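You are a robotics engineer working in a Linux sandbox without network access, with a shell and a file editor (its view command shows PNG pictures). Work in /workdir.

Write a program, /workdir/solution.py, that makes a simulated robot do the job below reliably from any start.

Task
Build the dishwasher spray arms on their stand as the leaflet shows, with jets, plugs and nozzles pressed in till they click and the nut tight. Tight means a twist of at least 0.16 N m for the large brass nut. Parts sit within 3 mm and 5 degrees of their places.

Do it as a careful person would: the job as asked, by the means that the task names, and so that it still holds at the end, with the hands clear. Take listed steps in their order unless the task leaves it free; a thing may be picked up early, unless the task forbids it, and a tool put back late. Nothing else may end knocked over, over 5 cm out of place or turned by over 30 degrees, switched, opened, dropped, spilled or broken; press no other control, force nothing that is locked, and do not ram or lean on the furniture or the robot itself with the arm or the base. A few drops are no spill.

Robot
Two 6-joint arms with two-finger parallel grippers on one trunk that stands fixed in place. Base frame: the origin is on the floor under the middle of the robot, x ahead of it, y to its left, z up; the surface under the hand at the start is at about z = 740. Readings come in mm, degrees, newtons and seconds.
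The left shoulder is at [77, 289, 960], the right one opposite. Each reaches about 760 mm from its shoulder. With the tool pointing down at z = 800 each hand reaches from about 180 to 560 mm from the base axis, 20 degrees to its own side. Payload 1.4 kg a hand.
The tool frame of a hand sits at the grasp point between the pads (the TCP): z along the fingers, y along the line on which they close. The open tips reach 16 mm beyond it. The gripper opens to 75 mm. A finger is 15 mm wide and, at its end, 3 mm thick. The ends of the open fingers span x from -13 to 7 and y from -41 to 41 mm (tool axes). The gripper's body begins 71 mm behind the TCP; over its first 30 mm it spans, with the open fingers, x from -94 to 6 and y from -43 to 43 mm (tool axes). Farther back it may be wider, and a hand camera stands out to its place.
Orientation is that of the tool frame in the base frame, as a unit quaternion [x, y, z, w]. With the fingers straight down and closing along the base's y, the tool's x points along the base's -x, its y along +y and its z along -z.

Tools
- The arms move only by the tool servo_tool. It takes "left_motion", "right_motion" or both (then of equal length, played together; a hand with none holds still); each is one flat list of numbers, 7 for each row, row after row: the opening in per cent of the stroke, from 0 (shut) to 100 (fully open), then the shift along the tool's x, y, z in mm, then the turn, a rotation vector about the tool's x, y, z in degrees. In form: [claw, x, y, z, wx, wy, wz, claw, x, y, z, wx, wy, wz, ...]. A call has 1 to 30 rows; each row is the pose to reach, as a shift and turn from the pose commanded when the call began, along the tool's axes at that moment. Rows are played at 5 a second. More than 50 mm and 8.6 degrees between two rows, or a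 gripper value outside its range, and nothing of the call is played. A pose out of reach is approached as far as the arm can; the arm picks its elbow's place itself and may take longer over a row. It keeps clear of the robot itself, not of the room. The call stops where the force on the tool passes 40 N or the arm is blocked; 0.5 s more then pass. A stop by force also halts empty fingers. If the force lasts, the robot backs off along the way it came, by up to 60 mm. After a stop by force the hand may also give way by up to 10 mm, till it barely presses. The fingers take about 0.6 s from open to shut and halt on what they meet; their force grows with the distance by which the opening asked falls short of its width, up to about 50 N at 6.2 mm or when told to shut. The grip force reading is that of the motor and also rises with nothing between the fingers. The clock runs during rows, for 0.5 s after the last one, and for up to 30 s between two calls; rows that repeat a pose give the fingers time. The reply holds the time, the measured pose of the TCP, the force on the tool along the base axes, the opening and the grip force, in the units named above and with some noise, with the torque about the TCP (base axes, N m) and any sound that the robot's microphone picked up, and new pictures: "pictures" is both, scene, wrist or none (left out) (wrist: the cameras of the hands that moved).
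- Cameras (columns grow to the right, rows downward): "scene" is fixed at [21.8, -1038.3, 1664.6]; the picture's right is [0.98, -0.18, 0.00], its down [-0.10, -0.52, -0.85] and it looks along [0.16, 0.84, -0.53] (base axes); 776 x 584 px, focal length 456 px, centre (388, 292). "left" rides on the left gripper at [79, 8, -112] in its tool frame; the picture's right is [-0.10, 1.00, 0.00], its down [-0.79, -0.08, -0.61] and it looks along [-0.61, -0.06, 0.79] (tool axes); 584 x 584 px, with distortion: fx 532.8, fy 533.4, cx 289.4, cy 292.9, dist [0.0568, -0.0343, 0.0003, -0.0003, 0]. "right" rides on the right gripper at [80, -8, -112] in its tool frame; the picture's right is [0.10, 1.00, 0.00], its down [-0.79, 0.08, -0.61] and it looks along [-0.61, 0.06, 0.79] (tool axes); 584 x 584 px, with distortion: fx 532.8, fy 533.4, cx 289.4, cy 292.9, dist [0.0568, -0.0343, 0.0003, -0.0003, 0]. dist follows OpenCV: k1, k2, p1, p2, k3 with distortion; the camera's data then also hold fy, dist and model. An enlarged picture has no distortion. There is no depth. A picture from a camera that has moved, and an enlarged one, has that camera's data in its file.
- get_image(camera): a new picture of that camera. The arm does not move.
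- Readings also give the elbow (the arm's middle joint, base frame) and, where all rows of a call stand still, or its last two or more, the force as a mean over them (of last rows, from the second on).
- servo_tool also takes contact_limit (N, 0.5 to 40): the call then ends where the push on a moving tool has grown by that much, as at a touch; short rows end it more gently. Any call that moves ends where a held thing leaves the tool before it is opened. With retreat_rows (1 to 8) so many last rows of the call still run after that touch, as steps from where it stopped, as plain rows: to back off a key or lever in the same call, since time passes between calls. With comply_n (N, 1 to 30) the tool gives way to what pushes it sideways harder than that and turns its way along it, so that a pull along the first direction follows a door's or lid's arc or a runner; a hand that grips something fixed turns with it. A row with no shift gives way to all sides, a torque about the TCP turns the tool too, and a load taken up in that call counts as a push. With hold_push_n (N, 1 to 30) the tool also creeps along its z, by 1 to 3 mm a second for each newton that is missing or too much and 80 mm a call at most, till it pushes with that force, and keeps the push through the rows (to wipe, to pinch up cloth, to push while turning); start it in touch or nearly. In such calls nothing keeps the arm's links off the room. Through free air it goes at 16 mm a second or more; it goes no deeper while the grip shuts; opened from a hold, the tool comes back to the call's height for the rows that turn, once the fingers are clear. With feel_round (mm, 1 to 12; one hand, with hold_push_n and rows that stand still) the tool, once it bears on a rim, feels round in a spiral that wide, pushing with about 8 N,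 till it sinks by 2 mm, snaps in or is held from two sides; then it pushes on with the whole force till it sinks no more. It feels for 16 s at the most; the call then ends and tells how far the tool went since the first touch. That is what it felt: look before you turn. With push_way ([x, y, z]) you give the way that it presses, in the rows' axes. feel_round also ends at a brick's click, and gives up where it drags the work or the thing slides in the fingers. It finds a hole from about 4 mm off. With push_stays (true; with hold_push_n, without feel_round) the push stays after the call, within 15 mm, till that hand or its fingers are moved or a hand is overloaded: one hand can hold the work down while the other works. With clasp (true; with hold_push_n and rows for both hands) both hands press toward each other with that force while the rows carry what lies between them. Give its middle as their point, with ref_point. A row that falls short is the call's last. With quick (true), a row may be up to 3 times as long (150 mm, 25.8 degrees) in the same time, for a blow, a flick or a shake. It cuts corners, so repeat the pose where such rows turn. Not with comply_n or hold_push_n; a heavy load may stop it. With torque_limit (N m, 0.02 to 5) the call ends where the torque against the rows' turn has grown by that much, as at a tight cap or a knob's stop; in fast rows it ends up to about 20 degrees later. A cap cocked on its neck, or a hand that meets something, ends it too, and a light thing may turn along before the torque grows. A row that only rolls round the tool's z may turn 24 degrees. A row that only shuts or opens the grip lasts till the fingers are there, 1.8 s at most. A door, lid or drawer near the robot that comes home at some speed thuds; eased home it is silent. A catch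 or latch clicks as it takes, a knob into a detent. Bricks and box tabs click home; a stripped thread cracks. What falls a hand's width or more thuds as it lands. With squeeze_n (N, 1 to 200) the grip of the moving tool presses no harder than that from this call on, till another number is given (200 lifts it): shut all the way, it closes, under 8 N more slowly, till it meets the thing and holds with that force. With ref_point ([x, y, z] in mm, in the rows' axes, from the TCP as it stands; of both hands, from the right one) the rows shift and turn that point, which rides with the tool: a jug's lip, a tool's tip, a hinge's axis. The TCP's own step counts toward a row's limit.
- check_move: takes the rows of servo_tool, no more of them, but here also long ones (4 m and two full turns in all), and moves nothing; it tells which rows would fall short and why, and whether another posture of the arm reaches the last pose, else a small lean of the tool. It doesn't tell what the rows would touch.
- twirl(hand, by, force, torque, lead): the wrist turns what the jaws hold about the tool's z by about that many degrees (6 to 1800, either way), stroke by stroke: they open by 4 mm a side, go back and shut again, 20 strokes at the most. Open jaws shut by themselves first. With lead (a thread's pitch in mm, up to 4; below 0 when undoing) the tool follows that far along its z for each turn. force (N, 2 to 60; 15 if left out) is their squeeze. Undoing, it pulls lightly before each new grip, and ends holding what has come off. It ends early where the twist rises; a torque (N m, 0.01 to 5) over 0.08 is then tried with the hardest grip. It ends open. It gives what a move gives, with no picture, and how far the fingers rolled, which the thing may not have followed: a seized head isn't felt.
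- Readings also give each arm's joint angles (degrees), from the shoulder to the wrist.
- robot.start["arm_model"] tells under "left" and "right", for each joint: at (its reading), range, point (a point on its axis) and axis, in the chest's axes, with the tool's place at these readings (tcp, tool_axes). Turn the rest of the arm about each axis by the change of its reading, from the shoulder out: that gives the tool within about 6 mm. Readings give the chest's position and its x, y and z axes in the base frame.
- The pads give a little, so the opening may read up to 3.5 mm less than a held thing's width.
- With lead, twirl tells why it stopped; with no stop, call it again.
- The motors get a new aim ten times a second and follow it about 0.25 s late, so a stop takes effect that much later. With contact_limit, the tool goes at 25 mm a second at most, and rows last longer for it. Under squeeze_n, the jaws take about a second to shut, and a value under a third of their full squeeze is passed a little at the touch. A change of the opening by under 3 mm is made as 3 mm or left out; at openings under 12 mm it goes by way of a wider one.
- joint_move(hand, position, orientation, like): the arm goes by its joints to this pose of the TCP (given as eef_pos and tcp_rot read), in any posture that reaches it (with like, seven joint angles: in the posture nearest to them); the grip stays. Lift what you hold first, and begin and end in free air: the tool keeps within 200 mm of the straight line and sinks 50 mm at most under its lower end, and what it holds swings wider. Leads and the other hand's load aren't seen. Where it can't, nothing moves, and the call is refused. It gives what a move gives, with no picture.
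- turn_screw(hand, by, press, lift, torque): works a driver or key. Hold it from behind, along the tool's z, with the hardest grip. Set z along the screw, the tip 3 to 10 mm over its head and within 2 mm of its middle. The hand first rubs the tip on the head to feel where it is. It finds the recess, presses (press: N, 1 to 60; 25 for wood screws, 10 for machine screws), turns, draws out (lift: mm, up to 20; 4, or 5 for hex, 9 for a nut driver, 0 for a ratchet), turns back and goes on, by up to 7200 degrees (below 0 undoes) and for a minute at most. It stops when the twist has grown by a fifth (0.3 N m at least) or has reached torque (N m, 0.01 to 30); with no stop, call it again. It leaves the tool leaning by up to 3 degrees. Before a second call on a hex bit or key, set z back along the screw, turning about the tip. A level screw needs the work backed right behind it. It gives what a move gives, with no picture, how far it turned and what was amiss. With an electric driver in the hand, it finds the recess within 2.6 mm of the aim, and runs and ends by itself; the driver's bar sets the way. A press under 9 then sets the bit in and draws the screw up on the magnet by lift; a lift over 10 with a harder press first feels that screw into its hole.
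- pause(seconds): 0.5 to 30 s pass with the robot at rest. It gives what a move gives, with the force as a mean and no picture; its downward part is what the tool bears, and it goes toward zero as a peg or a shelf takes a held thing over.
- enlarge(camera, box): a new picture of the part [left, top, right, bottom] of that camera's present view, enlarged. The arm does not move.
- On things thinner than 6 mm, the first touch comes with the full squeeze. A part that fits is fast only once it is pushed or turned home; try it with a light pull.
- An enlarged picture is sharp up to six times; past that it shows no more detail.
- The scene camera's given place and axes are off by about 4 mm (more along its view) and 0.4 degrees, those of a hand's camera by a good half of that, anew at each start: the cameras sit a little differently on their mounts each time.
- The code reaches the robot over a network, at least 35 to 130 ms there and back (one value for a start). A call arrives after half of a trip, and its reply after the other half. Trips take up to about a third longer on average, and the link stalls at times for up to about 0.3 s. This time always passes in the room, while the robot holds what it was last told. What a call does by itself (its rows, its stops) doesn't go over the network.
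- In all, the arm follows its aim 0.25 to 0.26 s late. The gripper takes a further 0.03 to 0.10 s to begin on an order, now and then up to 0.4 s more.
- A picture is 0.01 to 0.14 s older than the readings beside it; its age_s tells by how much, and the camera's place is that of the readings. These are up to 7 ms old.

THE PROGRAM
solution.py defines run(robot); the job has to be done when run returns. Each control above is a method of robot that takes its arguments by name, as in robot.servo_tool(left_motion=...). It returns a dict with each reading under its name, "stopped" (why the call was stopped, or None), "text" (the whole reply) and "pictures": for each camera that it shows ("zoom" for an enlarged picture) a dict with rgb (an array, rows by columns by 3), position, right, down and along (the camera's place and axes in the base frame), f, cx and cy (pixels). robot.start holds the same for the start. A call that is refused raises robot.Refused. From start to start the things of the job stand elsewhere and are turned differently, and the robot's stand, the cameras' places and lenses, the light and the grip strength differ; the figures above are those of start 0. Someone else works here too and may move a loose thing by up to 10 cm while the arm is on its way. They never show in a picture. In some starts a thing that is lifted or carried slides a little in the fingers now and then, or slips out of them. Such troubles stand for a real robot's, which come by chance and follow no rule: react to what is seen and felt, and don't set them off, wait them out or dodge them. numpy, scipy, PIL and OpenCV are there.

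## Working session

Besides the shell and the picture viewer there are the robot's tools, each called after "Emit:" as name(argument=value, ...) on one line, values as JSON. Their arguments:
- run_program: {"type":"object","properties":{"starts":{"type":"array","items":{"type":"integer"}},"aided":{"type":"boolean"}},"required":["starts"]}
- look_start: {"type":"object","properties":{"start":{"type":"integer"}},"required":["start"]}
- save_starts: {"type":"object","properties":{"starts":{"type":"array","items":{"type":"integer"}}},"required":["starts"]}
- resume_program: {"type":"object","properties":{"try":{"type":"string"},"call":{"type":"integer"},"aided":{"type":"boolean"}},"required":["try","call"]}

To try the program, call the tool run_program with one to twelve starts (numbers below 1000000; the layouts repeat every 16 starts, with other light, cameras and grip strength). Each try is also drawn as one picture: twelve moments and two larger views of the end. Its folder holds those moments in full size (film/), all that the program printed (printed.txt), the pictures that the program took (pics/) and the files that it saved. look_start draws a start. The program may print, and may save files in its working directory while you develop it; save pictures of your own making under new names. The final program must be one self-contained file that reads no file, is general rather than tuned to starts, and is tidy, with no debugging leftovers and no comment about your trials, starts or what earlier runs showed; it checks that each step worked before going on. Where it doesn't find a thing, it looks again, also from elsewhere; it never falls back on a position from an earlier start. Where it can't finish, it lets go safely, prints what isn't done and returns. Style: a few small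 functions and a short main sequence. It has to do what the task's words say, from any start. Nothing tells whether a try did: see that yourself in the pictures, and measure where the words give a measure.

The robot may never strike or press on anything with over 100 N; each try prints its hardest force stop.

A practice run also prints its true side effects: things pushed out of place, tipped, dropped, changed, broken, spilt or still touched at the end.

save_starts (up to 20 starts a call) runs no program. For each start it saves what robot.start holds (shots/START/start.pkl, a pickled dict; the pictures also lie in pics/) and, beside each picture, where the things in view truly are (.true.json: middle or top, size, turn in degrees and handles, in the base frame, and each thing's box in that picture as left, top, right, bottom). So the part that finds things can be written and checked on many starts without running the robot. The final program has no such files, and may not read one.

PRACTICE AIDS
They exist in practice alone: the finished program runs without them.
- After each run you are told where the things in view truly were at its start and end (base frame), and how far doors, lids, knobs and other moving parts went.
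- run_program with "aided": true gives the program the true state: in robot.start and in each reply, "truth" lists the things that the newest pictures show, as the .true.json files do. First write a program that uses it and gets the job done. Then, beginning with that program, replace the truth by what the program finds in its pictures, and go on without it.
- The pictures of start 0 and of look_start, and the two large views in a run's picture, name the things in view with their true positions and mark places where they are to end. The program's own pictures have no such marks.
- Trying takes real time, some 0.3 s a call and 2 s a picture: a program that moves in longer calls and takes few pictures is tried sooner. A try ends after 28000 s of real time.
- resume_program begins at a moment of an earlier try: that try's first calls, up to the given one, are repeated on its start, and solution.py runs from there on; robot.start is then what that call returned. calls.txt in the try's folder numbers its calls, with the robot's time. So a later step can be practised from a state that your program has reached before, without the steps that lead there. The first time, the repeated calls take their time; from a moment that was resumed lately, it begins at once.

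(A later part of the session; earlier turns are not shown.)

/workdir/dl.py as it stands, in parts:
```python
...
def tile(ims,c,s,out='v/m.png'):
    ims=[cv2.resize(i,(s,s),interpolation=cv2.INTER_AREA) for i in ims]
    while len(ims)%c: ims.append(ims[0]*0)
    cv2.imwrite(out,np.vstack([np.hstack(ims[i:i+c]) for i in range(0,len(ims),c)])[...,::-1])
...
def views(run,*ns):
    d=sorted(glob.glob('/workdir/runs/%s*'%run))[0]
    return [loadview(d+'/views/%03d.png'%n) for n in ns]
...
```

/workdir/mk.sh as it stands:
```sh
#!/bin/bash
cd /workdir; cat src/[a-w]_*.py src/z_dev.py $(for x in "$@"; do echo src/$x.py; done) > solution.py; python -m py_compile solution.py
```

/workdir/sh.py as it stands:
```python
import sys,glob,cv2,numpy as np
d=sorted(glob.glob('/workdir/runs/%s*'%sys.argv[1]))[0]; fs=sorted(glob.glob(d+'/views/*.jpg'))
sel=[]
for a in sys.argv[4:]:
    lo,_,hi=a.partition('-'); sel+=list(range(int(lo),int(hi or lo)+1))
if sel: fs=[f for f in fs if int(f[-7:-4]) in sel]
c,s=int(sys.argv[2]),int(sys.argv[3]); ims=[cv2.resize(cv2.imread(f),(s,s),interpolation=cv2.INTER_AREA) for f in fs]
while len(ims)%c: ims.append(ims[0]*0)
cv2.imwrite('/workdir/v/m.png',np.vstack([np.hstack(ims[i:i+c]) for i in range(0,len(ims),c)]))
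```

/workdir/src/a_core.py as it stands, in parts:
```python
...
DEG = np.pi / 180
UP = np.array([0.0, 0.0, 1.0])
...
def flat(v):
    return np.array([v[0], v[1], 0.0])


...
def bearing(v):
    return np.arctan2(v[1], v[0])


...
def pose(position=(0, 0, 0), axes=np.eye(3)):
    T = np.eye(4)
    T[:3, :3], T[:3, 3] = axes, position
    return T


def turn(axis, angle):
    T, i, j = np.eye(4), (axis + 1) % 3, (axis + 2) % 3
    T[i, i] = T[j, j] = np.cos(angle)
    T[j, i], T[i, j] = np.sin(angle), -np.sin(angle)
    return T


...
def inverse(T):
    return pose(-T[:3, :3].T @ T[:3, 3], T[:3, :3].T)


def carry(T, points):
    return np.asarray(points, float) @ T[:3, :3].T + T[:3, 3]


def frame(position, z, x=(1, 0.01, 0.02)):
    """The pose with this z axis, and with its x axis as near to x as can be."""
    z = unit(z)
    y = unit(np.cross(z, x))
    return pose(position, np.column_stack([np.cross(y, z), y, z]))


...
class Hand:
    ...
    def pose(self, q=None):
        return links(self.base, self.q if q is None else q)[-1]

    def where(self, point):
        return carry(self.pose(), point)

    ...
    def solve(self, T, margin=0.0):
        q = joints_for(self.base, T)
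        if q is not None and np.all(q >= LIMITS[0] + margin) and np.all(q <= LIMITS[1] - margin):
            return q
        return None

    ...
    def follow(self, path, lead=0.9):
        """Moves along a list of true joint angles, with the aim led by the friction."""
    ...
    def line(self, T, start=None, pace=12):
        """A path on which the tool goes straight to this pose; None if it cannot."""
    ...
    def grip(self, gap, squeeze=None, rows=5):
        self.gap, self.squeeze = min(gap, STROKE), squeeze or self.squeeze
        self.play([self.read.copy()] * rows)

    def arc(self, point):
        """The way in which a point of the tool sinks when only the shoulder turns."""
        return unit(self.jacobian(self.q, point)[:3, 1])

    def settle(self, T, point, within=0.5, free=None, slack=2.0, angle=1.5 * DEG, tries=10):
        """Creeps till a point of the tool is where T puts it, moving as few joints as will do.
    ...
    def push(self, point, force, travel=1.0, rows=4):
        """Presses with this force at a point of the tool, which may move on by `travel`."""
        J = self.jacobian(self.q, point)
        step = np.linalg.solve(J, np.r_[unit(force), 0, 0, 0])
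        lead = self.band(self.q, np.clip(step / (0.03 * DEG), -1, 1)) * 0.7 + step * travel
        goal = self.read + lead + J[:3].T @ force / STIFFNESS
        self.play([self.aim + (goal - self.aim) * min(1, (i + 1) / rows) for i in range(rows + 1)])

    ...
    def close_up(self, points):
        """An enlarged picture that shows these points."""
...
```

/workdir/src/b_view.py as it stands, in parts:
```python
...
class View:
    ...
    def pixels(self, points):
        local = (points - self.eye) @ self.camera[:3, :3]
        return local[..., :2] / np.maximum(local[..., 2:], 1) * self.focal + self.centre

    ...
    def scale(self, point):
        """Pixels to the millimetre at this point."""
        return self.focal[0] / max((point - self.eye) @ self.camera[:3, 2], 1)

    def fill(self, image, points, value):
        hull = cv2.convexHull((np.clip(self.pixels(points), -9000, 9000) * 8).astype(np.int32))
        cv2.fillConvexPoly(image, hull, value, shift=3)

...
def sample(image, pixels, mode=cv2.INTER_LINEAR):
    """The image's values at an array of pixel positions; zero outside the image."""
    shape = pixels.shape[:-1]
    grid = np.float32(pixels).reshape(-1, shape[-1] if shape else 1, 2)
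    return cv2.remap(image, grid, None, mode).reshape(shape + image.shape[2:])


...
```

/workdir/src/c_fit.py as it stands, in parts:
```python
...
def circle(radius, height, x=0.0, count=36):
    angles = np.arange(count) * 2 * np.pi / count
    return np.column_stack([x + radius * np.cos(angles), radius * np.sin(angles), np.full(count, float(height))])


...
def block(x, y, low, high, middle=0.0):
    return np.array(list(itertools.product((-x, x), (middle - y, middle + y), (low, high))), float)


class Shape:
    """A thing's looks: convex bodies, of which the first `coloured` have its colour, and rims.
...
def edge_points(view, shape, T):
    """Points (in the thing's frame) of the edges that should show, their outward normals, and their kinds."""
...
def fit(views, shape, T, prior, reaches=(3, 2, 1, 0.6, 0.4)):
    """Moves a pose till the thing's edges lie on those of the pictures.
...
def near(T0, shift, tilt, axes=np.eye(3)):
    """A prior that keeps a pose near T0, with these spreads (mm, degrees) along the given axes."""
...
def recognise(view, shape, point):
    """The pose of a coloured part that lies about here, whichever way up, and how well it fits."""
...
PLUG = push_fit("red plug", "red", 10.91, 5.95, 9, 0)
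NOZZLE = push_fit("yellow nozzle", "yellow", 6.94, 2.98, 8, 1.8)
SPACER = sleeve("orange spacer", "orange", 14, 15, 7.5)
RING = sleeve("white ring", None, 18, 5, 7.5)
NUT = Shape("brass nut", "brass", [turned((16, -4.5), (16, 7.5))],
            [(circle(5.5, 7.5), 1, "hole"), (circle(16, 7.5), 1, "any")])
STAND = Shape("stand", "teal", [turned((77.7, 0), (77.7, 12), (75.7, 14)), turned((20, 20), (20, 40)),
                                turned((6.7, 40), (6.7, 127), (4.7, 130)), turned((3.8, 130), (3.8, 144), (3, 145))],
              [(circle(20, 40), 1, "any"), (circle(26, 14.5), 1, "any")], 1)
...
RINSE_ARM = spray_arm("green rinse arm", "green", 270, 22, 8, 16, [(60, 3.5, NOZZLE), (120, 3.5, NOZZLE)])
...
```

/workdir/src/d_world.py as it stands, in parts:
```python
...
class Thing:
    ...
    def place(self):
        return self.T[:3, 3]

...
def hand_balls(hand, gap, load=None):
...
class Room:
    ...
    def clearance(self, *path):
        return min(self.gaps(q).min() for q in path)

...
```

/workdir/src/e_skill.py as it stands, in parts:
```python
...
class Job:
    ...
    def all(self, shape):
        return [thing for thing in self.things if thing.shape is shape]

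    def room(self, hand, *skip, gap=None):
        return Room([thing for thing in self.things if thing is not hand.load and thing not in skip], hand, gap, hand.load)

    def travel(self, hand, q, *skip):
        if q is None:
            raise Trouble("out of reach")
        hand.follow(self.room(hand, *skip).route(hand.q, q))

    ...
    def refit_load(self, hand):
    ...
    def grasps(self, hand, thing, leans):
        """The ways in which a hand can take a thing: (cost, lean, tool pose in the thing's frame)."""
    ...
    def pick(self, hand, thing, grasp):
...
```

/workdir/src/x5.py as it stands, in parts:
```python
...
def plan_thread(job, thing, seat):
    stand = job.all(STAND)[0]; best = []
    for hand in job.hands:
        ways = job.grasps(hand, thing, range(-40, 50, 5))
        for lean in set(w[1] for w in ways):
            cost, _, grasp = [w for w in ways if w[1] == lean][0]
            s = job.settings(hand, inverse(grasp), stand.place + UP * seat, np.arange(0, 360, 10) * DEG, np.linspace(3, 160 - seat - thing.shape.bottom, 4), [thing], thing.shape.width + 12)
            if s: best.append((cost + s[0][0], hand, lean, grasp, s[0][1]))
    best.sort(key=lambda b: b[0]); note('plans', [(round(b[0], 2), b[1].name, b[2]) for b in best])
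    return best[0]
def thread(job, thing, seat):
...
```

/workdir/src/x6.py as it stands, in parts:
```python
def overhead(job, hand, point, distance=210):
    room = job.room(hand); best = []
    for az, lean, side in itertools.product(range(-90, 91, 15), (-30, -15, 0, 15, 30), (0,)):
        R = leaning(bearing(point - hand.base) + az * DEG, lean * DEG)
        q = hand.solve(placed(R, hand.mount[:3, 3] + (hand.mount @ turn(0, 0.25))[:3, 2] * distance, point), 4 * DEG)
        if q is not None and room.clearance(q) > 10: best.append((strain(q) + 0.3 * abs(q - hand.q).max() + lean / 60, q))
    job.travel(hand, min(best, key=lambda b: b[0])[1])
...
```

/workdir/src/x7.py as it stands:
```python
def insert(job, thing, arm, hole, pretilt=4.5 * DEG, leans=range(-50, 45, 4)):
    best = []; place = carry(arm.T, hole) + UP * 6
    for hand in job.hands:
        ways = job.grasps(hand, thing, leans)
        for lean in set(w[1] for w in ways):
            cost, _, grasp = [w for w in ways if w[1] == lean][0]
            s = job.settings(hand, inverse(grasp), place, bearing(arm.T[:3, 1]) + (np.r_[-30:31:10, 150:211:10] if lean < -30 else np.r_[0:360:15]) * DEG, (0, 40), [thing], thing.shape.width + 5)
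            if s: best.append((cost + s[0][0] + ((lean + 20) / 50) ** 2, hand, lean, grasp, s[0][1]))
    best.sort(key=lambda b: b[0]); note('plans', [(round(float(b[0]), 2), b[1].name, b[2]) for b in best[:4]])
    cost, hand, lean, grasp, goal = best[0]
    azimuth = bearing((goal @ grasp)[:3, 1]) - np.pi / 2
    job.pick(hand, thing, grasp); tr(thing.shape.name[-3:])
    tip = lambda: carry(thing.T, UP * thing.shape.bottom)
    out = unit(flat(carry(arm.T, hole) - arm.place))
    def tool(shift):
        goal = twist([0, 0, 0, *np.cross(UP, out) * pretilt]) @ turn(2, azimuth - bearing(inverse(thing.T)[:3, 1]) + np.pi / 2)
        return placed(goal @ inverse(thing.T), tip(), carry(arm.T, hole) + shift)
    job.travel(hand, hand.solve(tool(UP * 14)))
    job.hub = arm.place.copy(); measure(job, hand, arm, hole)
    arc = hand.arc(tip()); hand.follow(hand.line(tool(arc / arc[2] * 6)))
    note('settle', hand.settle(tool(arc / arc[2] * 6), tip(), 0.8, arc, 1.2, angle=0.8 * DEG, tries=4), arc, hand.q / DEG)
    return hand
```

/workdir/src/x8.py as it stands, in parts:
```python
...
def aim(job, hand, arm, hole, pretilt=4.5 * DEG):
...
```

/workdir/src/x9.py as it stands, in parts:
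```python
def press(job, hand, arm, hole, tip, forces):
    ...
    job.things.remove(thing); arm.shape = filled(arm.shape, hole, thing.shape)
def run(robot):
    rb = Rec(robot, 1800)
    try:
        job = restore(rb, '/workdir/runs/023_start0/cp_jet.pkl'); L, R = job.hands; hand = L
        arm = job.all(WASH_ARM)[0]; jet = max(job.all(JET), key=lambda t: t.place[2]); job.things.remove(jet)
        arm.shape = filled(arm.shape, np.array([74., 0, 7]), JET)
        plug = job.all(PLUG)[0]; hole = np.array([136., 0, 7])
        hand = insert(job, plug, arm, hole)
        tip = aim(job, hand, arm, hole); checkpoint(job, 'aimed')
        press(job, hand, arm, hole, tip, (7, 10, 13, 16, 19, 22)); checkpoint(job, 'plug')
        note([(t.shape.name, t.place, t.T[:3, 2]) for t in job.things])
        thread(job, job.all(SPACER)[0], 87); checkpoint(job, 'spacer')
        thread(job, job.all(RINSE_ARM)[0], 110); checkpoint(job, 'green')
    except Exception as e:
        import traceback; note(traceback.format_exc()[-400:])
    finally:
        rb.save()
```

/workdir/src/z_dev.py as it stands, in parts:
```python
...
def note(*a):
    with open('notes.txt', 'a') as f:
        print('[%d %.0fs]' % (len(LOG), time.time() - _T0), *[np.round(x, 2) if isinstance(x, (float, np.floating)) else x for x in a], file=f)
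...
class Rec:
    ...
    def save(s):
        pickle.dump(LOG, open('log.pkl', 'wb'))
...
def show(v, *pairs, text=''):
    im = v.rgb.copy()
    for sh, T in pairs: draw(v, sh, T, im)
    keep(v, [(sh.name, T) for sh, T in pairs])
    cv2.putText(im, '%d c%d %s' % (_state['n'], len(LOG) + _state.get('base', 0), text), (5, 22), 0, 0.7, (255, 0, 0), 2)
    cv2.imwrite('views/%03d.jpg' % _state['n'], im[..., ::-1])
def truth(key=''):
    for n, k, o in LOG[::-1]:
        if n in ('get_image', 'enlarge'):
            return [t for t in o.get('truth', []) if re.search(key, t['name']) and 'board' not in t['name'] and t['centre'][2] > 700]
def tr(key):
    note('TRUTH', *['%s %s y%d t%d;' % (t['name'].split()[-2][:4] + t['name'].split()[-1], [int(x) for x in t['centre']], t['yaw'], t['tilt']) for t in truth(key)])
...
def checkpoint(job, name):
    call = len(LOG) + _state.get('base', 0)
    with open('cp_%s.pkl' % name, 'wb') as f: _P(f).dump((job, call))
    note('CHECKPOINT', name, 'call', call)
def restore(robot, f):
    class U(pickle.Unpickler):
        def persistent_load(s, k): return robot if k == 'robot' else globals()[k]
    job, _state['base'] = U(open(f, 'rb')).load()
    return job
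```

View /workdir/v/m.png

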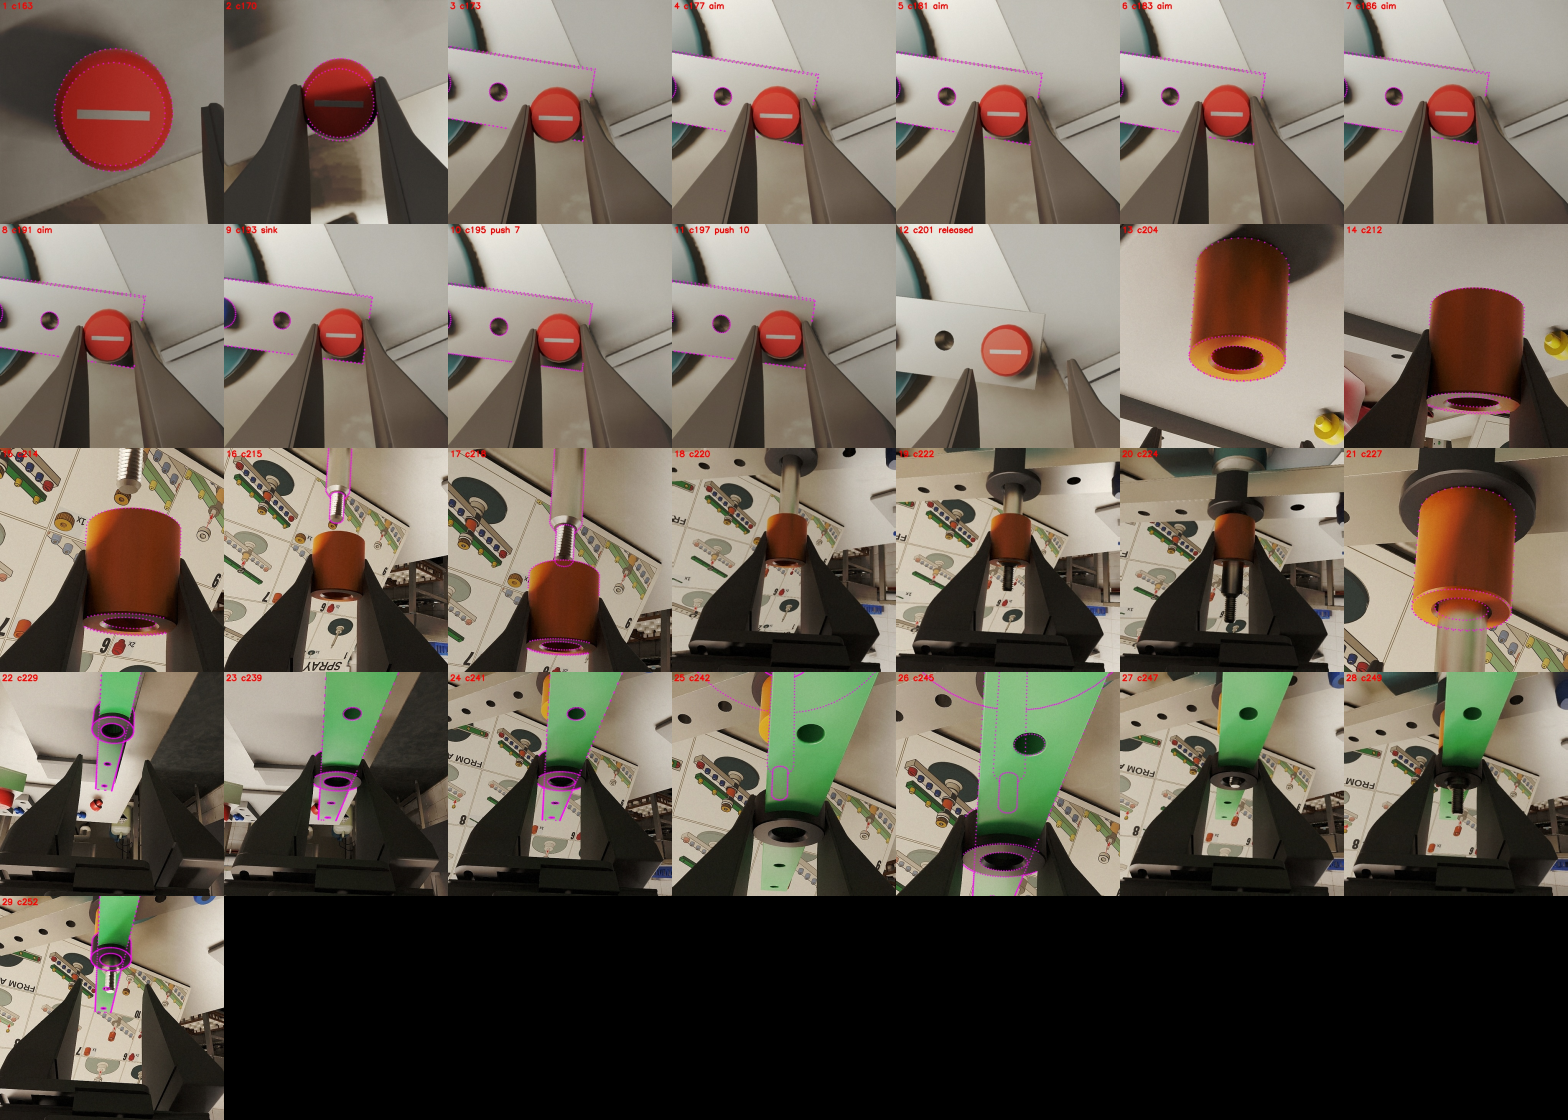

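```bash
cd /workdir; python - <<'EOF'
s=open('src/x9.py').read()
s=s[:s.index('def run')]
s+='''def run(robot):
    rb = Rec(robot, 1800)
    try:
        job = restore(rb, '/workdir/runs/024_start0/cp_green.pkl'); L, R = job.hands; hand = R
        arm = job.all(RINSE_ARM)[0]; arm.T = frame((533.5, -79, 850), UP, arm.T[:3, 0])
        for t in job.all(NOZZLE) + job.all(NUT):
            overhead(job, R, t.place); v = R.close_up(t.place + block(25, 25, 0, 0))
            if t.shape is NOZZLE:
                T, s = recognise(v, NOZZLE, t.place); T[2, 3] = t.place[2]; t.T = T
            show(v, (t.shape, t.T)); note(t.place, t.T[:3, 2], s)
        checkpoint(job, 'seen')
        t = max(job.all(NOZZLE), key=lambda t: len(job.grasps(R, t, range(-50, 45, 4)))); hole = np.array([120., 0, 4])
        hand = insert(job, t, arm, hole)
        tip = aim(job, hand, arm, hole); checkpoint(job, 'aimed')
        press(job, hand, arm, hole, tip, (4, 7, 10, 13, 16, 19)); checkpoint(job, 'nozzle')
        thread(job, min(job.all(RING), key=lambda t: t.place[2]), 123); checkpoint(job, 'ring')
    except Exception as e:
        import traceback; note(traceback.format_exc()[-400:])
    finally:
        rb.save()
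'''
open('src/x9.py','w').write(s)
s=open('src/x5.py').read()
s=s.replace("[(round(b[0], 2), b[1].name, b[2]) for b in best]","[(round(float(b[0]), 2), b[1].name, b[2]) for b in best[:4]]")
open('src/x5.py','w').write(s)
EOF
./mk.sh x4 x5 x6 x7 x8 x9
```

```text
(no output)
```

Emit:
resume_program(try="024_start0", call=252, aided=true)

```text
start 0: the program ran to its end; ended at 479 s after 84 calls; force stops 0; side effects: none; picture: runs/025_start0/film.png
truly, at the start (base frame, mm): spray arm stand middle [532.0, -80.0, 812.0], turned 69.0 degrees; white bearing ring middle [462.0, -483.0, 745.0], turned -6.0 degrees; steel wash arm middle [388.0, -60.0, 765.0], turned -90.0 degrees; orange spacer middle [407.0, -417.0, 763.0], turned 139.0 degrees; green rinse arm middle [325.0, -60.0, 762.0], turned -90.0 degrees; white bearing ring middle [596.0, -492.0, 745.0], turned -46.0 degrees; blue wash jet middle [502.0, 267.0, 756.0], turned -151.0 degrees; red end plug middle [433.0, 153.0, 758.0], turned -26.0 degrees; red end plug middle [332.0, 195.0, 750.0], turned 69.0 degrees; yellow rinse nozzle middle [335.0, -339.0, 747.0], turned 101.0 degrees; yellow rinse nozzle middle [359.0, -438.0, 747.0], turned 58.0 degrees; yellow rinse nozzle middle [562.0, -270.0, 755.0], turned -163.0 degrees; yellow rinse nozzle middle [463.0, -312.0, 755.0], turned 164.0 degrees; large brass nut middle [471.0, -257.0, 755.0], turned 147.0 degrees; arm rest board middle [358.0, -60.0, 747.0], turned -90.0 degrees; wash jet board middle [471.0, 233.0, 750.0], turned -93.0 degrees
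truly, at the end (base frame, mm): spray arm stand middle [532.0, -80.0, 812.0], turned 69.0 degrees; white bearing ring middle [532.0, -80.0, 785.0], turned -134.0 degrees; steel wash arm middle [533.0, -80.0, 801.0], turned 147.0 degrees; orange spacer middle [533.0, -80.0, 827.0], turned 143.0 degrees; green rinse arm middle [533.0, -79.0, 850.0], turned -153.0 degrees; white bearing ring middle [532.0, -79.0, 863.0], turned 19.0 degrees; blue wash jet middle [471.0, -39.0, 809.0], turned -122.0 degrees; blue wash jet middle [502.0, 267.0, 756.0], turned -151.0 degrees; blue wash jet middle [566.0, 290.0, 756.0], turned -176.0 degrees; red end plug middle [419.0, -5.0, 809.0], turned 153.0 degrees; red end plug middle [332.0, 195.0, 750.0], turned 69.0 degrees; yellow rinse nozzle middle [335.0, -339.0, 747.0], turned 101.0 degrees; yellow rinse nozzle middle [562.0, -270.0, 755.0], turned -163.0 degrees; yellow rinse nozzle middle [463.0, -312.0, 755.0], turned 164.0 degrees; large brass nut middle [471.0, -257.0, 755.0], turned 147.0 degrees; arm rest board middle [358.0, -60.0, 747.0], turned -90.0 degrees
truly, parts that move: brown carton back bottom flap turns from 90 (shut) to 0 (open) degrees: 0 at the start, 0 to 0 on the way, 0 at the end
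```

```bash
cd /workdir; cut -c1-200 runs/025_start0/notes.txt | grep -v '     stand'; python sh.py 025 7 224
```

```text
[2 95s] [ 335.11 -341.28  747.  ] [ 0.18 -0.98  0.  ] 0.75
[4 98s] [ 356.69 -440.66  747.  ] [-0.54 -0.84  0.02] 0.78
[6 101s] [ 562.26 -264.7   755.  ] [-0.28  0.96 -0.  ] 0.85
[8 105s] [ 465.21 -306.4   755.  ] [ 0.29  0.96 -0.01] 0.75
[10 107s] [ 471.  -257.   753.5] [0. 0. 1.] 0.75
[10 107s] CHECKPOINT seen call 262
[10 108s] plans [(1.91, 'right', -50), (1.95, 'right', -46), (2.44, 'right', -42), (3.56, 'right', 42)]
[12 111s] refit yellow nozzle [ 357.29 -442.    750.05] [ 0.6  -1.34  3.05] [ 0.53 -0.06  0.23] 0.72
[15 113s] lands [0.28 0.88 1.24]
[16 113s] settled 0.91 0.96 [0.35 0.72 0.58]
[17 115s] gripped 12.4 [0.26 1.01 0.67] [-0.06 -0.   15.24]
[19 117s] load yellow nozzle [ 4.25 -0.06  9.27] [-0.06 -0.   15.24] [0.24 1.11 0.25] 0.5
[19 117s] TRUTH rinsnozzle [335, -339, 747] y101 t90; rinsnozzle [358, -437, 785] y-27 t90; rinsnozzle [562, -270, 755] y-163 t90; rinsnozzle [463, -312, 755] y164 t90;
[21 124s]  miss [-0.26 -2.02 10.89] axis [ 3.68 -0.25] bar [-0.05  0.   57.3 ] 0.75 0.85 [0.5, -0.8, 3.5] held [ 0.86  0.22 14.11]
[23 127s] settle 0.69 [-0.29  0.01 -0.96] [-1.59 30.25 24.92 32.41 51.69 87.21]
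[24 128s] aim miss [-2.35  0.    3.63] axis [ 4.25 -0.23] bar [-0.05  0.01 57.3 ] 0.75 0.85 [2.6, -0.2, -2.2] held [ 0.71  0.25 14.37]
[24 128s] landing [1.2  1.19 1.  ] 3.63
[28 133s] settle 0.27
[29 134s] aim miss [-1.03 -0.08  3.42] axis [ 4.23 -1.06] bar [-0.04  0.01 57.3 ] 0.74 0.85 [0.5, -0.2, -2.0] held [ 0.64  0.25 14.49]
[29 134s] landing [0.08 0.6  1.  ] 3.42
[31 137s] settle 0.14
[32 138s] aim miss [-0.97 -0.1   3.43] axis [ 4.31 -1.09] bar [-0.04  0.   57.3 ] 0.75 0.85 [-1.9, -1.1, 2.0] held [ 0.66  0.24 14.46]
[32 138s] landing [0.02 0.6  1.  ] 3.43
[34 141s] settle 0.29
[35 142s] aim miss [-0.95 -0.15  3.4 ] axis [ 4.29 -1.16] bar [-0.04  0.01 57.3 ] 0.75 0.85 [0.3, 0.0, 0.7] held [ 0.72  0.24 14.36]
[35 142s] landing [-0.02  0.63  1.  ] 3.4
[37 144s] settle 0.14
[38 146s] aim miss [-0.4   6.39  2.9 ] axis [ 3.39 -0.8 ] bar [-0.03 -0.01 57.3 ] 0.74 0.86 [-0.5, -0.3, -0.5] held [ 0.72  0.23 14.36]
[38 146s] landing [ 2.7  -5.47  1.  ] 2.9
[42 150s] settle 0.25
[43 151s] aim miss [-1.07  0.5   4.81] axis [4.37 3.06] bar [-0.07  0.02 57.3 ] 0.76 0.89 [-1.1, 0.4, 1.2] held [ 0.71  0.25 14.36]
[43 152s] landing [-0.04  0.07  1.  ] 4.81
[43 152s] CHECKPOINT aimed call 295
[45 155s] sink miss [ 2.46 -0.9   2.51] axis [-2.86  4.17] bar [-4.68 -2.53 57.05] 0.74 0.87 [-1.8, 1.1, 2.1] held [ 0.63  0.24 14.49]
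[47 159s] push 4 miss [ 2.85 -0.8   2.6 ] axis [-4.04  3.9 ] bar [-5.56 -2.94 56.95] 0.75 0.86 [1.9, -0.4, 6.1] held [ 0.62  0.24 14.49]
[49 163s] push 7 miss [ 2.94 -0.82  2.65] axis [-4.71  3.37] bar [-6.57 -3.34 56.82] 0.75 0.86 [1.2, 0.1, 6.9] held [ 0.63  0.26 14.51]
[51 167s] push 10 miss [ 2.81 -0.81  2.67] axis [-5.29  3.14] bar [-7.36 -3.6  56.71] 0.74 0.84 [1.7, -1.9, 10.4] held [ 0.63  0.25 14.48]
[53 170s] push 13 miss [  3.74  -6.3  -13.46] axis [-1.21  3.06] bar [-3.78 -1.66 57.15] 0.76 0.62 [0.6, -1.6, 13.7] held [ 0.63  0.26 14.52]
[55 174s] push 16 miss [  3.5   -7.   -15.74] axis [0.03 2.79] bar [-2.88 -1.17 57.21] 0.75 0.5 [-0.9, -0.2, 16.7] held [ 0.66  0.27 14.46]
[57 178s] push 19 miss [  3.66  -7.35 -16.87] axis [0.04 2.79] bar [-2.77 -1.03 57.22] 0.74 0.49 [0.7, -0.4, 21.0] held [ 0.66  0.24 14.46]
[60 185s] TEXT heard: thud
[61 186s] released [ -5.99 -19.84  23.64] [0.0, 0.8, -2.8] 25.3 [-0.5  -1.29 -1.39  1.52 -0.08 -1.21]
[61 186s] CHECKPOINT nozzle call 313
[61 187s] plans [(1.06, 'right', 30), (1.08, 'right', 35), (1.08, 'right', 25), (1.09, 'right', 40)]
[63 191s] refit white ring [ 597.11 -492.61  744.74] [ 1.11 -0.61 -0.26] [ 0.01  0.14 -0.63] 0.74
[67 194s] lands [-0.72  0.65  2.33]
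[68 195s] settled 0.38 0.8 [-0.01  0.93  0.69]
[69 196s] gripped 33.6 [ 0.23  0.5  -0.06] [ 3.39 -0.   13.05]
[71 199s] load white ring [ 3.7   0.11 10.15] [ 3.39 -0.   13.05] [-0.01  1.92  0.05] 0.56
[71 199s] TRUTH bearring [532, -80, 785] y-134 t0; bearring [594, -492, 777] y-46 t1;
[73 204s] load white ring [ 2.19  0.37 12.71] [ 3.7   0.11 10.15] [-0.29 -1.94  0.2 ] 0.74
[74 205s] refit stand [532.83 -79.8  739.39] [ 1.92  2.48 -0.26] [-0.04 -0.   -0.  ] 0.18
[76 207s] settle 0.58
[77 208s] TRUTH armstand [532, -80, 812] y69 t0; bearring [532, -80, 785] y-134 t0; bearring [530, -82, 898] y21 t2;
[78 210s] down 130 [ -0.41  -0.23 132.61] [0.8, -1.2, 2.8]
[79 212s] TRUTH armstand [532, -80, 812] y69 t0; bearring [532, -80, 785] y-134 t0; bearring [531, -82, 873] y21 t1;
[80 214s] down 125 [  1.72   0.74 130.38] [0.6, 0.7, 4.1]
[81 215s] TRUTH armstand [532, -80, 812] y69 t0; bearring [532, -80, 785] y-134 t0; bearring [533, -81, 871] y21 t1;
[84 218s] refit white ring [535.61 -77.11 869.58] [0.87 1.96 0.53] [0.97 4.16 2.96] 0.16
[84 218s] TRUTH armstand [532, -80, 812] y69 t0; bearring [532, -80, 785] y-134 t0; bearring [532, -79, 863] y19 t0;
[84 218s] CHECKPOINT ring call 336
```

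View /workdir/v/m.png

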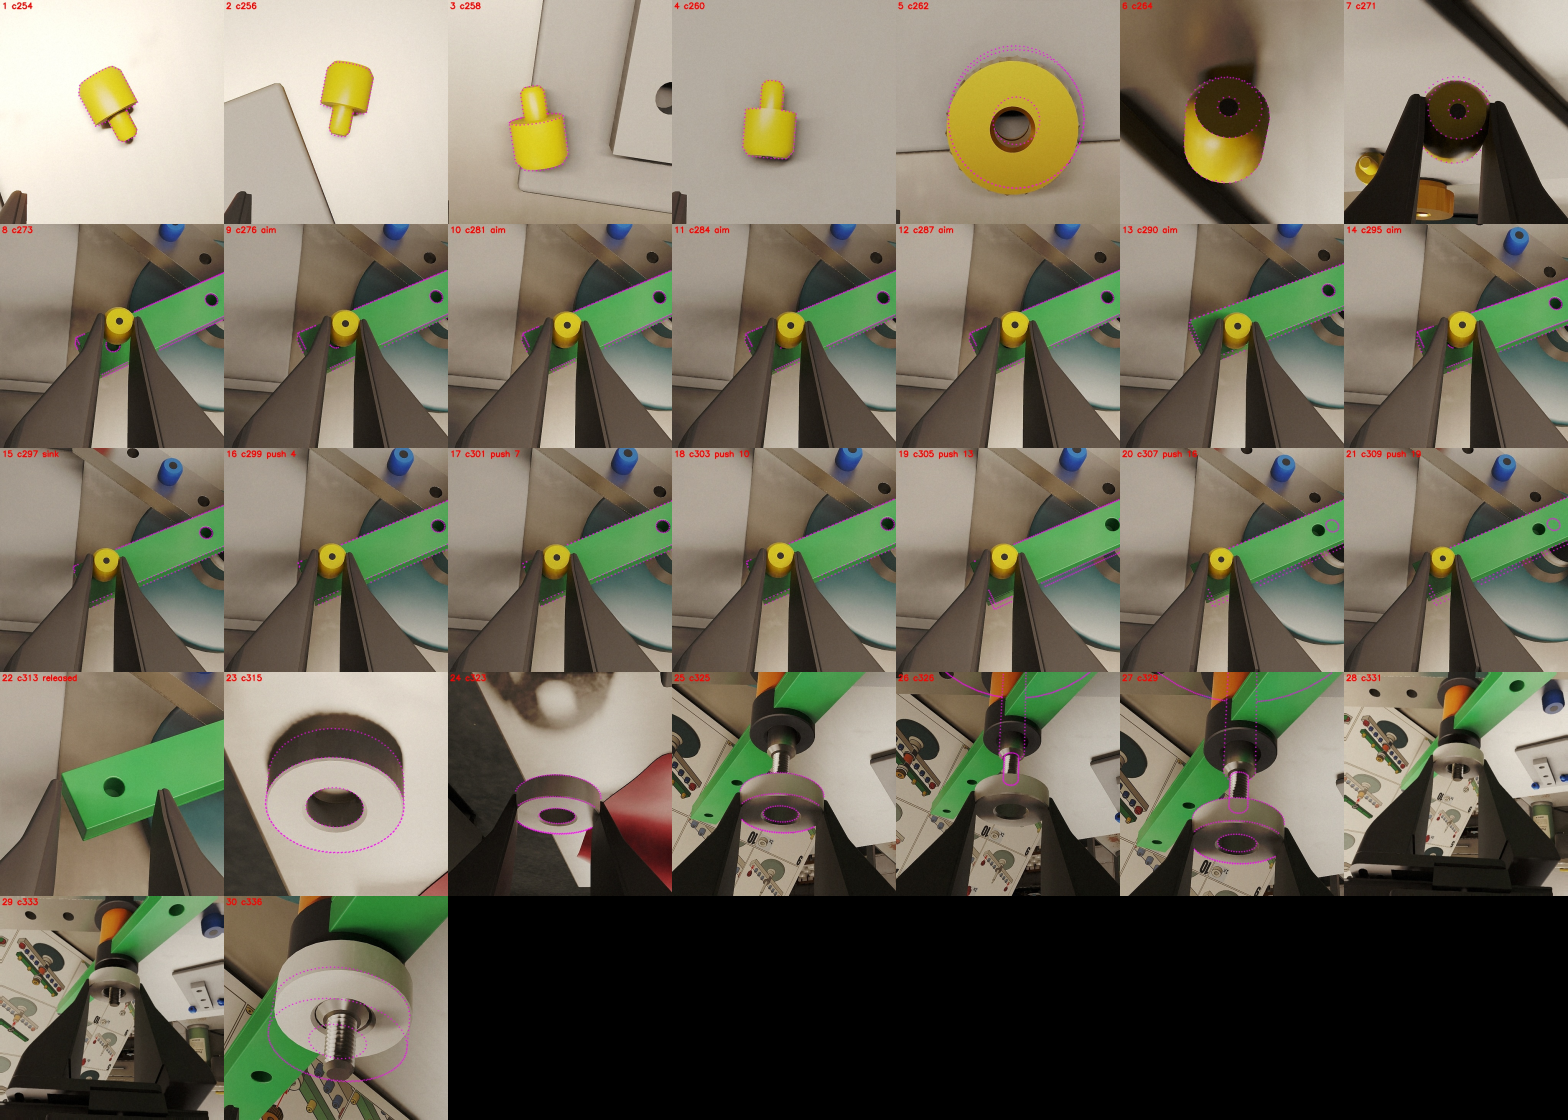

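```bash
cd /workdir; cat > t.py <<'EOF'
from dl import *
ims=[]
V=views('025',1,4,6,7,9,5)
for k,v in enumerate(V):
    sh=NUT if k==5 else NOZZLE; T=v.tag[0][1]
    if k==3: T=v.tool@inverse(V[4].tool)@V[4].tag[0][1]
    T,s=fit([v],sh,T,near(T,(3,3,3),(3,3,3)),(3,2,1,.6,.4,.3)); print(s, carry(inverse(v.tool),T[:3,3]))
    c=v.pixels(carry(T,UP*-2)); r=v.scale(T[:3,3])*(19 if k==5 else 13)
    xs=np.linspace(-r,r,520); im=sample(v.rgb,c+np.dstack(np.meshgrid(xs,xs)),cv2.INTER_CUBIC); im=np.uint8(255*(im/255.)**0.6)
    for p in v.pixels(carry(T,edge_points(v,sh,T)[0])): cv2.circle(im,tuple(int(x) for x in (p-c)/r*260+260),1,(255,0,255),-1)
    ims.append(im)
tile(ims,3,520)
EOF
python t.py
```

```text
0.7916522124783907 [-0.52 -6.   84.86]
0.7499901096055817 [-10.47  -5.67  78.32]
0.7041020560880961 [25.2  -3.58 44.81]
0.47531497962377073 [ 4.43 -0.13  9.  ]
0.7388338559697665 [ 0.69  0.25 14.4 ]
0.8364071489682481 [-10.69  -0.79  88.62]
```

View /workdir/v/m.png

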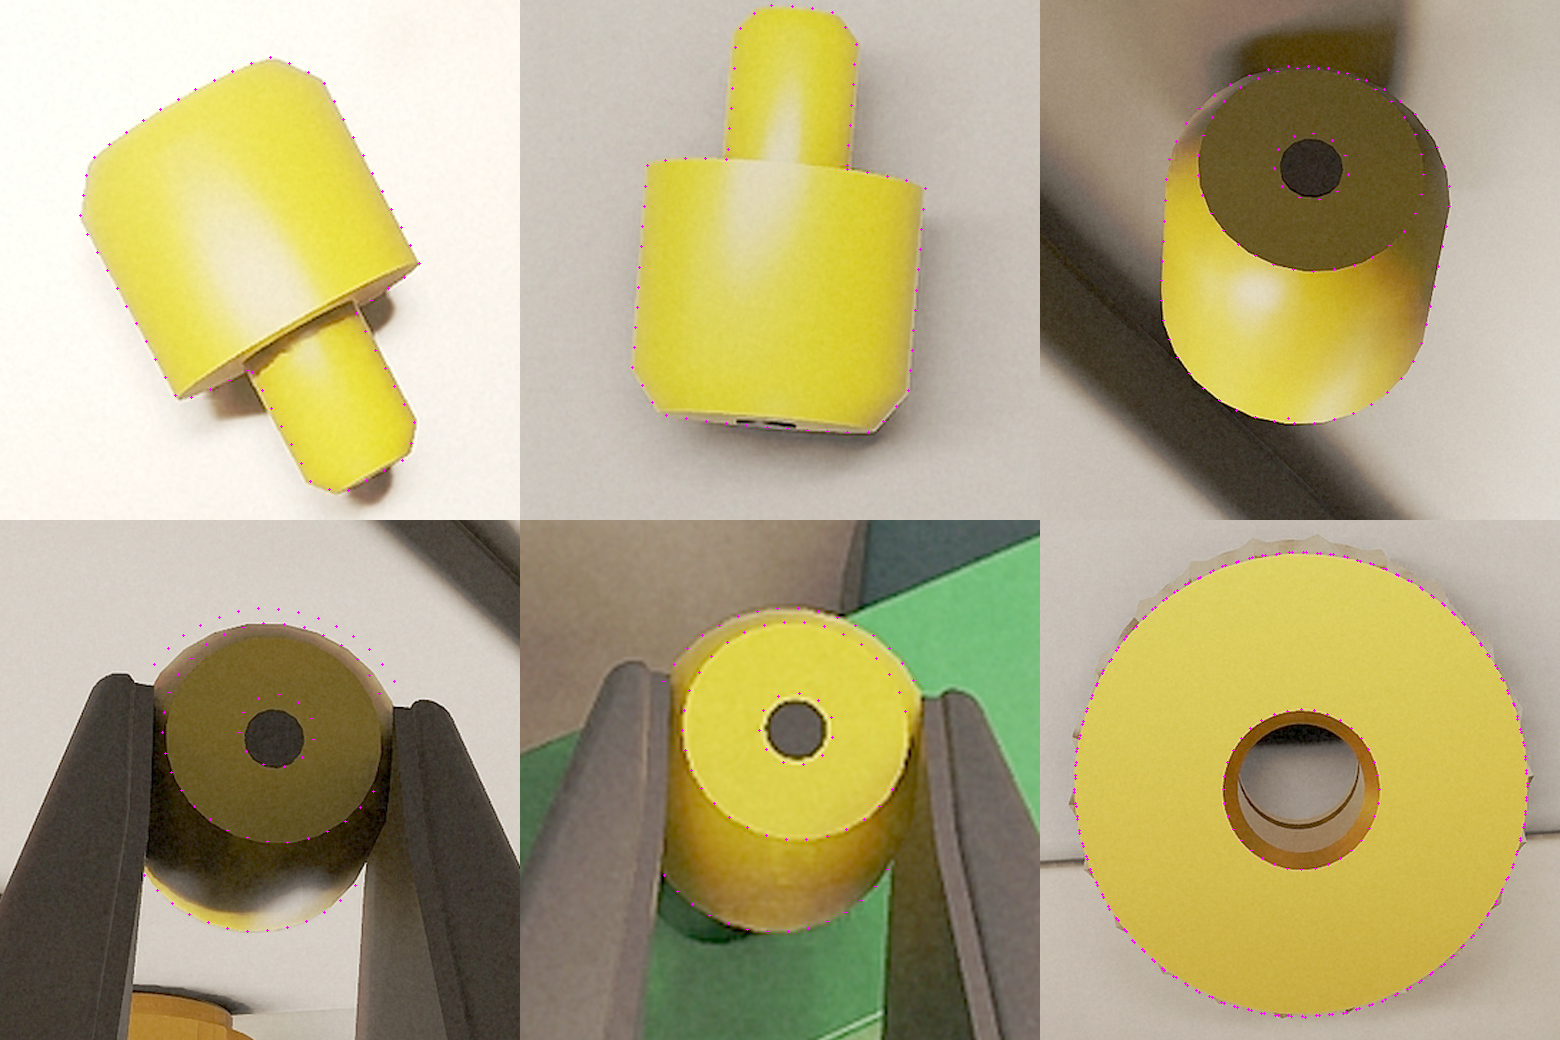

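```bash
cd /workdir; sed -i 's/6.94, 2.98, 8, 1.8)/6.94, 2.98, 8, 1.48)/' src/c_fit.py; python - <<'EOF'
s=open('src/x9.py').read()
s=s[:s.index('def run')]
s+='''def cone(hand, held, place, az):
    return pose(place) @ turn(2, az - bearing(inverse(held)[:3, 1]) + np.pi / 2) @ inverse(held)
def span(job, hand, held, place):
    az0 = bearing(place - hand.base); room = job.room(hand, *job.all(NUT), gap=44); room.balls = hand_balls(hand, 44)
    ok = [a for a in np.arange(-130, 131, 5) for q in [hand.solve(cone(hand, held, place, az0 + a * DEG), 5 * DEG)] if q is not None and room.clearance(q) > 0]
    return az0, ok
def run(robot):
    rb = Rec(robot, 1800)
    try:
        job = restore(rb, '/workdir/runs/025_start0/cp_ring.pkl'); L, R = job.hands; hand = R
        stand = job.all(STAND)[0]; nut = job.all(NUT)[0]; nut.T = pose((469, -257, 755.5))
        for r in job.all(RING):
            if r.place[2] > 850: r.T = pose(flat(stand.place) + UP * 863)
        ways = job.grasps(R, nut, [30]); job.pick(R, nut, ways[0][2]); tr('nut')
        az0, ok = span(job, R, nut.T, stand.place + UP * 150); note(az0 / DEG, ok)
        az = az0 + (max(ok) - 10) * DEG
        tool = lambda h: cone(R, nut.T, stand.place + UP * h, az)
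        job.travel(R, R.solve(tool(165))); job.refit_load(R)
        STACK = Shape('stack', None, STAND.bodies[2:] + [RING.bodies[0] + UP * 123], [(circle(17.5, 128), 1, 'any'), (circle(3, 145), 1, 'any')])
        view = R.close_up(carry(stand.T, block(25, 25, 115, 170)))
        for body in NUT.bodies: view.fill(view.free, carry(view.tool @ nut.T, body * 1.1), 0)
        T, s = fit([view], STACK, stand.T, near(stand.T, (3, 3, 2), (0.1, 0.1, 0.1)), (5, 3, 2, 1, 0.6, 0.4)); show(view, (STACK, T)); note('stack', T[:3, 3], s)
        stand.T = T
        R.follow(R.line(tool(157))); note(R.settle(tool(155), nut.place, 0.5, R.arc(nut.place), 1.5))
        def st(t):
            v = R.close_up(carry(stand.T, block(25, 25, 115, 170))); show(v, text=t)
            note(t, R.where(nut.place) - stand.place, R.reply['right_wrist_force'], R.reply['right_moment'], R.opening, [(x['centre'], x['yaw'], x['tilt']) for x in truth('nut')])
        st('hover'); checkpoint(job, 'nuthover')
        for h in (150, 146, 142):
            R.follow(R.line(tool(h), pace=3)); st('down %d' % h)
        R.push(nut.place, -UP * 4); st('push')
        checkpoint(job, 'nutdown')
        h = (R.where(nut.place) - stand.place)[2] - 1
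        for a in (30, 60, 90):
            R.follow([R.solve(cone(R, nut.T, stand.place + UP * h, az - b * DEG), -3 * DEG) for b in np.arange(a - 25, a + 1, 5)]); st('turn %d' % a)
        R.grip(44); st('open')
    except Exception as e:
        import traceback; note(traceback.format_exc()[-400:])
    finally:
        rb.save()
'''
open('src/x9.py','w').write(s)
EOF
./mk.sh x4 x5 x6 x7 x8 x9
```

```text
(no output)
```

Emit:
resume_program(try="025_start0", call=336, aided=true)

```text
start 0: the program ran to its end; ended at 523 s after 42 calls; force stops 0; side effects: none; picture: runs/026_start0/film.png
truly, at the start (base frame, mm): spray arm stand middle [532.0, -80.0, 812.0], turned 69.0 degrees; white bearing ring middle [462.0, -483.0, 745.0], turned -6.0 degrees; steel wash arm middle [388.0, -60.0, 765.0], turned -90.0 degrees; orange spacer middle [407.0, -417.0, 763.0], turned 139.0 degrees; green rinse arm middle [325.0, -60.0, 762.0], turned -90.0 degrees; white bearing ring middle [596.0, -492.0, 745.0], turned -46.0 degrees; blue wash jet middle [502.0, 267.0, 756.0], turned -151.0 degrees; red end plug middle [433.0, 153.0, 758.0], turned -26.0 degrees; red end plug middle [332.0, 195.0, 750.0], turned 69.0 degrees; yellow rinse nozzle middle [335.0, -339.0, 747.0], turned 101.0 degrees; yellow rinse nozzle middle [359.0, -438.0, 747.0], turned 58.0 degrees; yellow rinse nozzle middle [562.0, -270.0, 755.0], turned -163.0 degrees; yellow rinse nozzle middle [463.0, -312.0, 755.0], turned 164.0 degrees; large brass nut middle [471.0, -257.0, 755.0], turned 147.0 degrees; arm rest board middle [358.0, -60.0, 747.0], turned -90.0 degrees; wash jet board middle [471.0, 233.0, 750.0], turned -93.0 degrees
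truly, at the end (base frame, mm): spray arm stand middle [532.0, -80.0, 812.0], turned 69.0 degrees; steel wash arm middle [533.0, -80.0, 801.0], turned 147.0 degrees; orange spacer middle [533.0, -80.0, 827.0], turned 145.0 degrees; green rinse arm middle [533.0, -80.0, 850.0], turned -151.0 degrees; white bearing ring middle [533.0, -80.0, 863.0], turned 21.0 degrees; blue wash jet middle [471.0, -39.0, 809.0], turned -122.0 degrees; blue wash jet middle [468.0, 311.0, 756.0], turned -156.0 degrees; blue wash jet middle [401.0, 307.0, 756.0], turned -170.0 degrees; blue wash jet middle [368.0, 296.0, 748.0], turned -42.0 degrees; blue wash jet middle [566.0, 290.0, 756.0], turned -176.0 degrees; red end plug middle [419.0, -6.0, 809.0], turned 153.0 degrees; red end plug middle [332.0, 195.0, 750.0], turned 69.0 degrees; yellow rinse nozzle middle [335.0, -339.0, 747.0], turned 101.0 degrees; yellow rinse nozzle middle [562.0, -269.0, 755.0], turned -163.0 degrees; yellow rinse nozzle middle [463.0, -312.0, 755.0], turned 164.0 degrees; large brass nut middle [509.0, -68.0, 821.0], turned 87.0 degrees
```

```bash
cd /workdir; cut -c1-200 runs/026_start0/notes.txt | grep -v '     stand'; python sh.py 026 5 312
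```

```text
[2 88s] refit brass nut [ 473.42 -252.11  752.5 ] [ 4.42  4.89 -3.  ] [ 0.02  0.74 -2.87] 0.67
[6 91s] lands [-0.53 -0.61  3.4 ]
[11 94s] settled 0.57 1.04 [ 1.66 -0.37  0.53]
[12 96s] gripped 31.1 [ 1.68 -0.41  0.64] [ 3.25  0.   11.91]
[14 99s] load brass nut [ 3.18  0.71 11.31] [ 3.25  0.   11.91] [-0.46 -0.59  0.24] 0.76
[14 99s] TRUTH
[14 99s] 25.88 [np.int64(-70), np.int64(-65), np.int64(-60), np.int64(-55), np.int64(-50), np.int64(-45), np.int64(-40), np.int64(-35), np.int64(-30), np.int64(-25), np.int64(-20), np.int64(-15), np.i
[16 103s] load brass nut [ 3.13  0.71 11.42] [ 3.18  0.71 11.31] [-0.   -0.04 -0.14] 0.75
[17 105s] stack [534.4  -77.07 738.36] 0.56
[25 113s] 0.33
[26 114s] hover [  0.59  -0.39 154.48] [8.3, 3.2, 1.2] [0.07, 0.04, 0.0] 31.1 []
[26 114s] CHECKPOINT nuthover call 362
[28 117s] down 150 [ -0.66  -0.73 151.36] [9.8, 2.0, 1.9] [0.0, 0.09, 0.04] 31.1 []
[30 120s] down 146 [ -0.61  -0.68 149.81] [5.3, 2.0, 6.4] [-0.08, 0.13, -0.01] 31.1 []
[32 124s] down 142 [ -0.67  -1.11 149.37] [5.6, 0.5, 7.2] [-0.1, 0.1, -0.01] 31.1 []
[34 128s] push [ -0.66  -1.46 148.68] [4.3, 1.1, 8.0] [-0.04, 0.13, -0.03] 31.1 []
[34 128s] CHECKPOINT nutdown call 370
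[36 132s] turn 30 [ -1.19  -0.03 150.81] [6.7, 3.5, 2.1] [0.0, 0.15, 0.11] 31.1 []
[38 137s] turn 60 [ -0.38   0.95 150.53] [7.3, 2.0, 3.2] [-0.05, 0.11, 0.11] 31.1 []
[40 141s] turn 90 [  1.34   1.02 149.65] [-6.4, -5.3, -0.1] [0.07, -0.01, 0.14] 31.1 []
[42 144s] open [  0.81   0.98 149.96] [0.8, 0.0, 0.2] [0.0, 0.0, -0.01] 43.9 []
```

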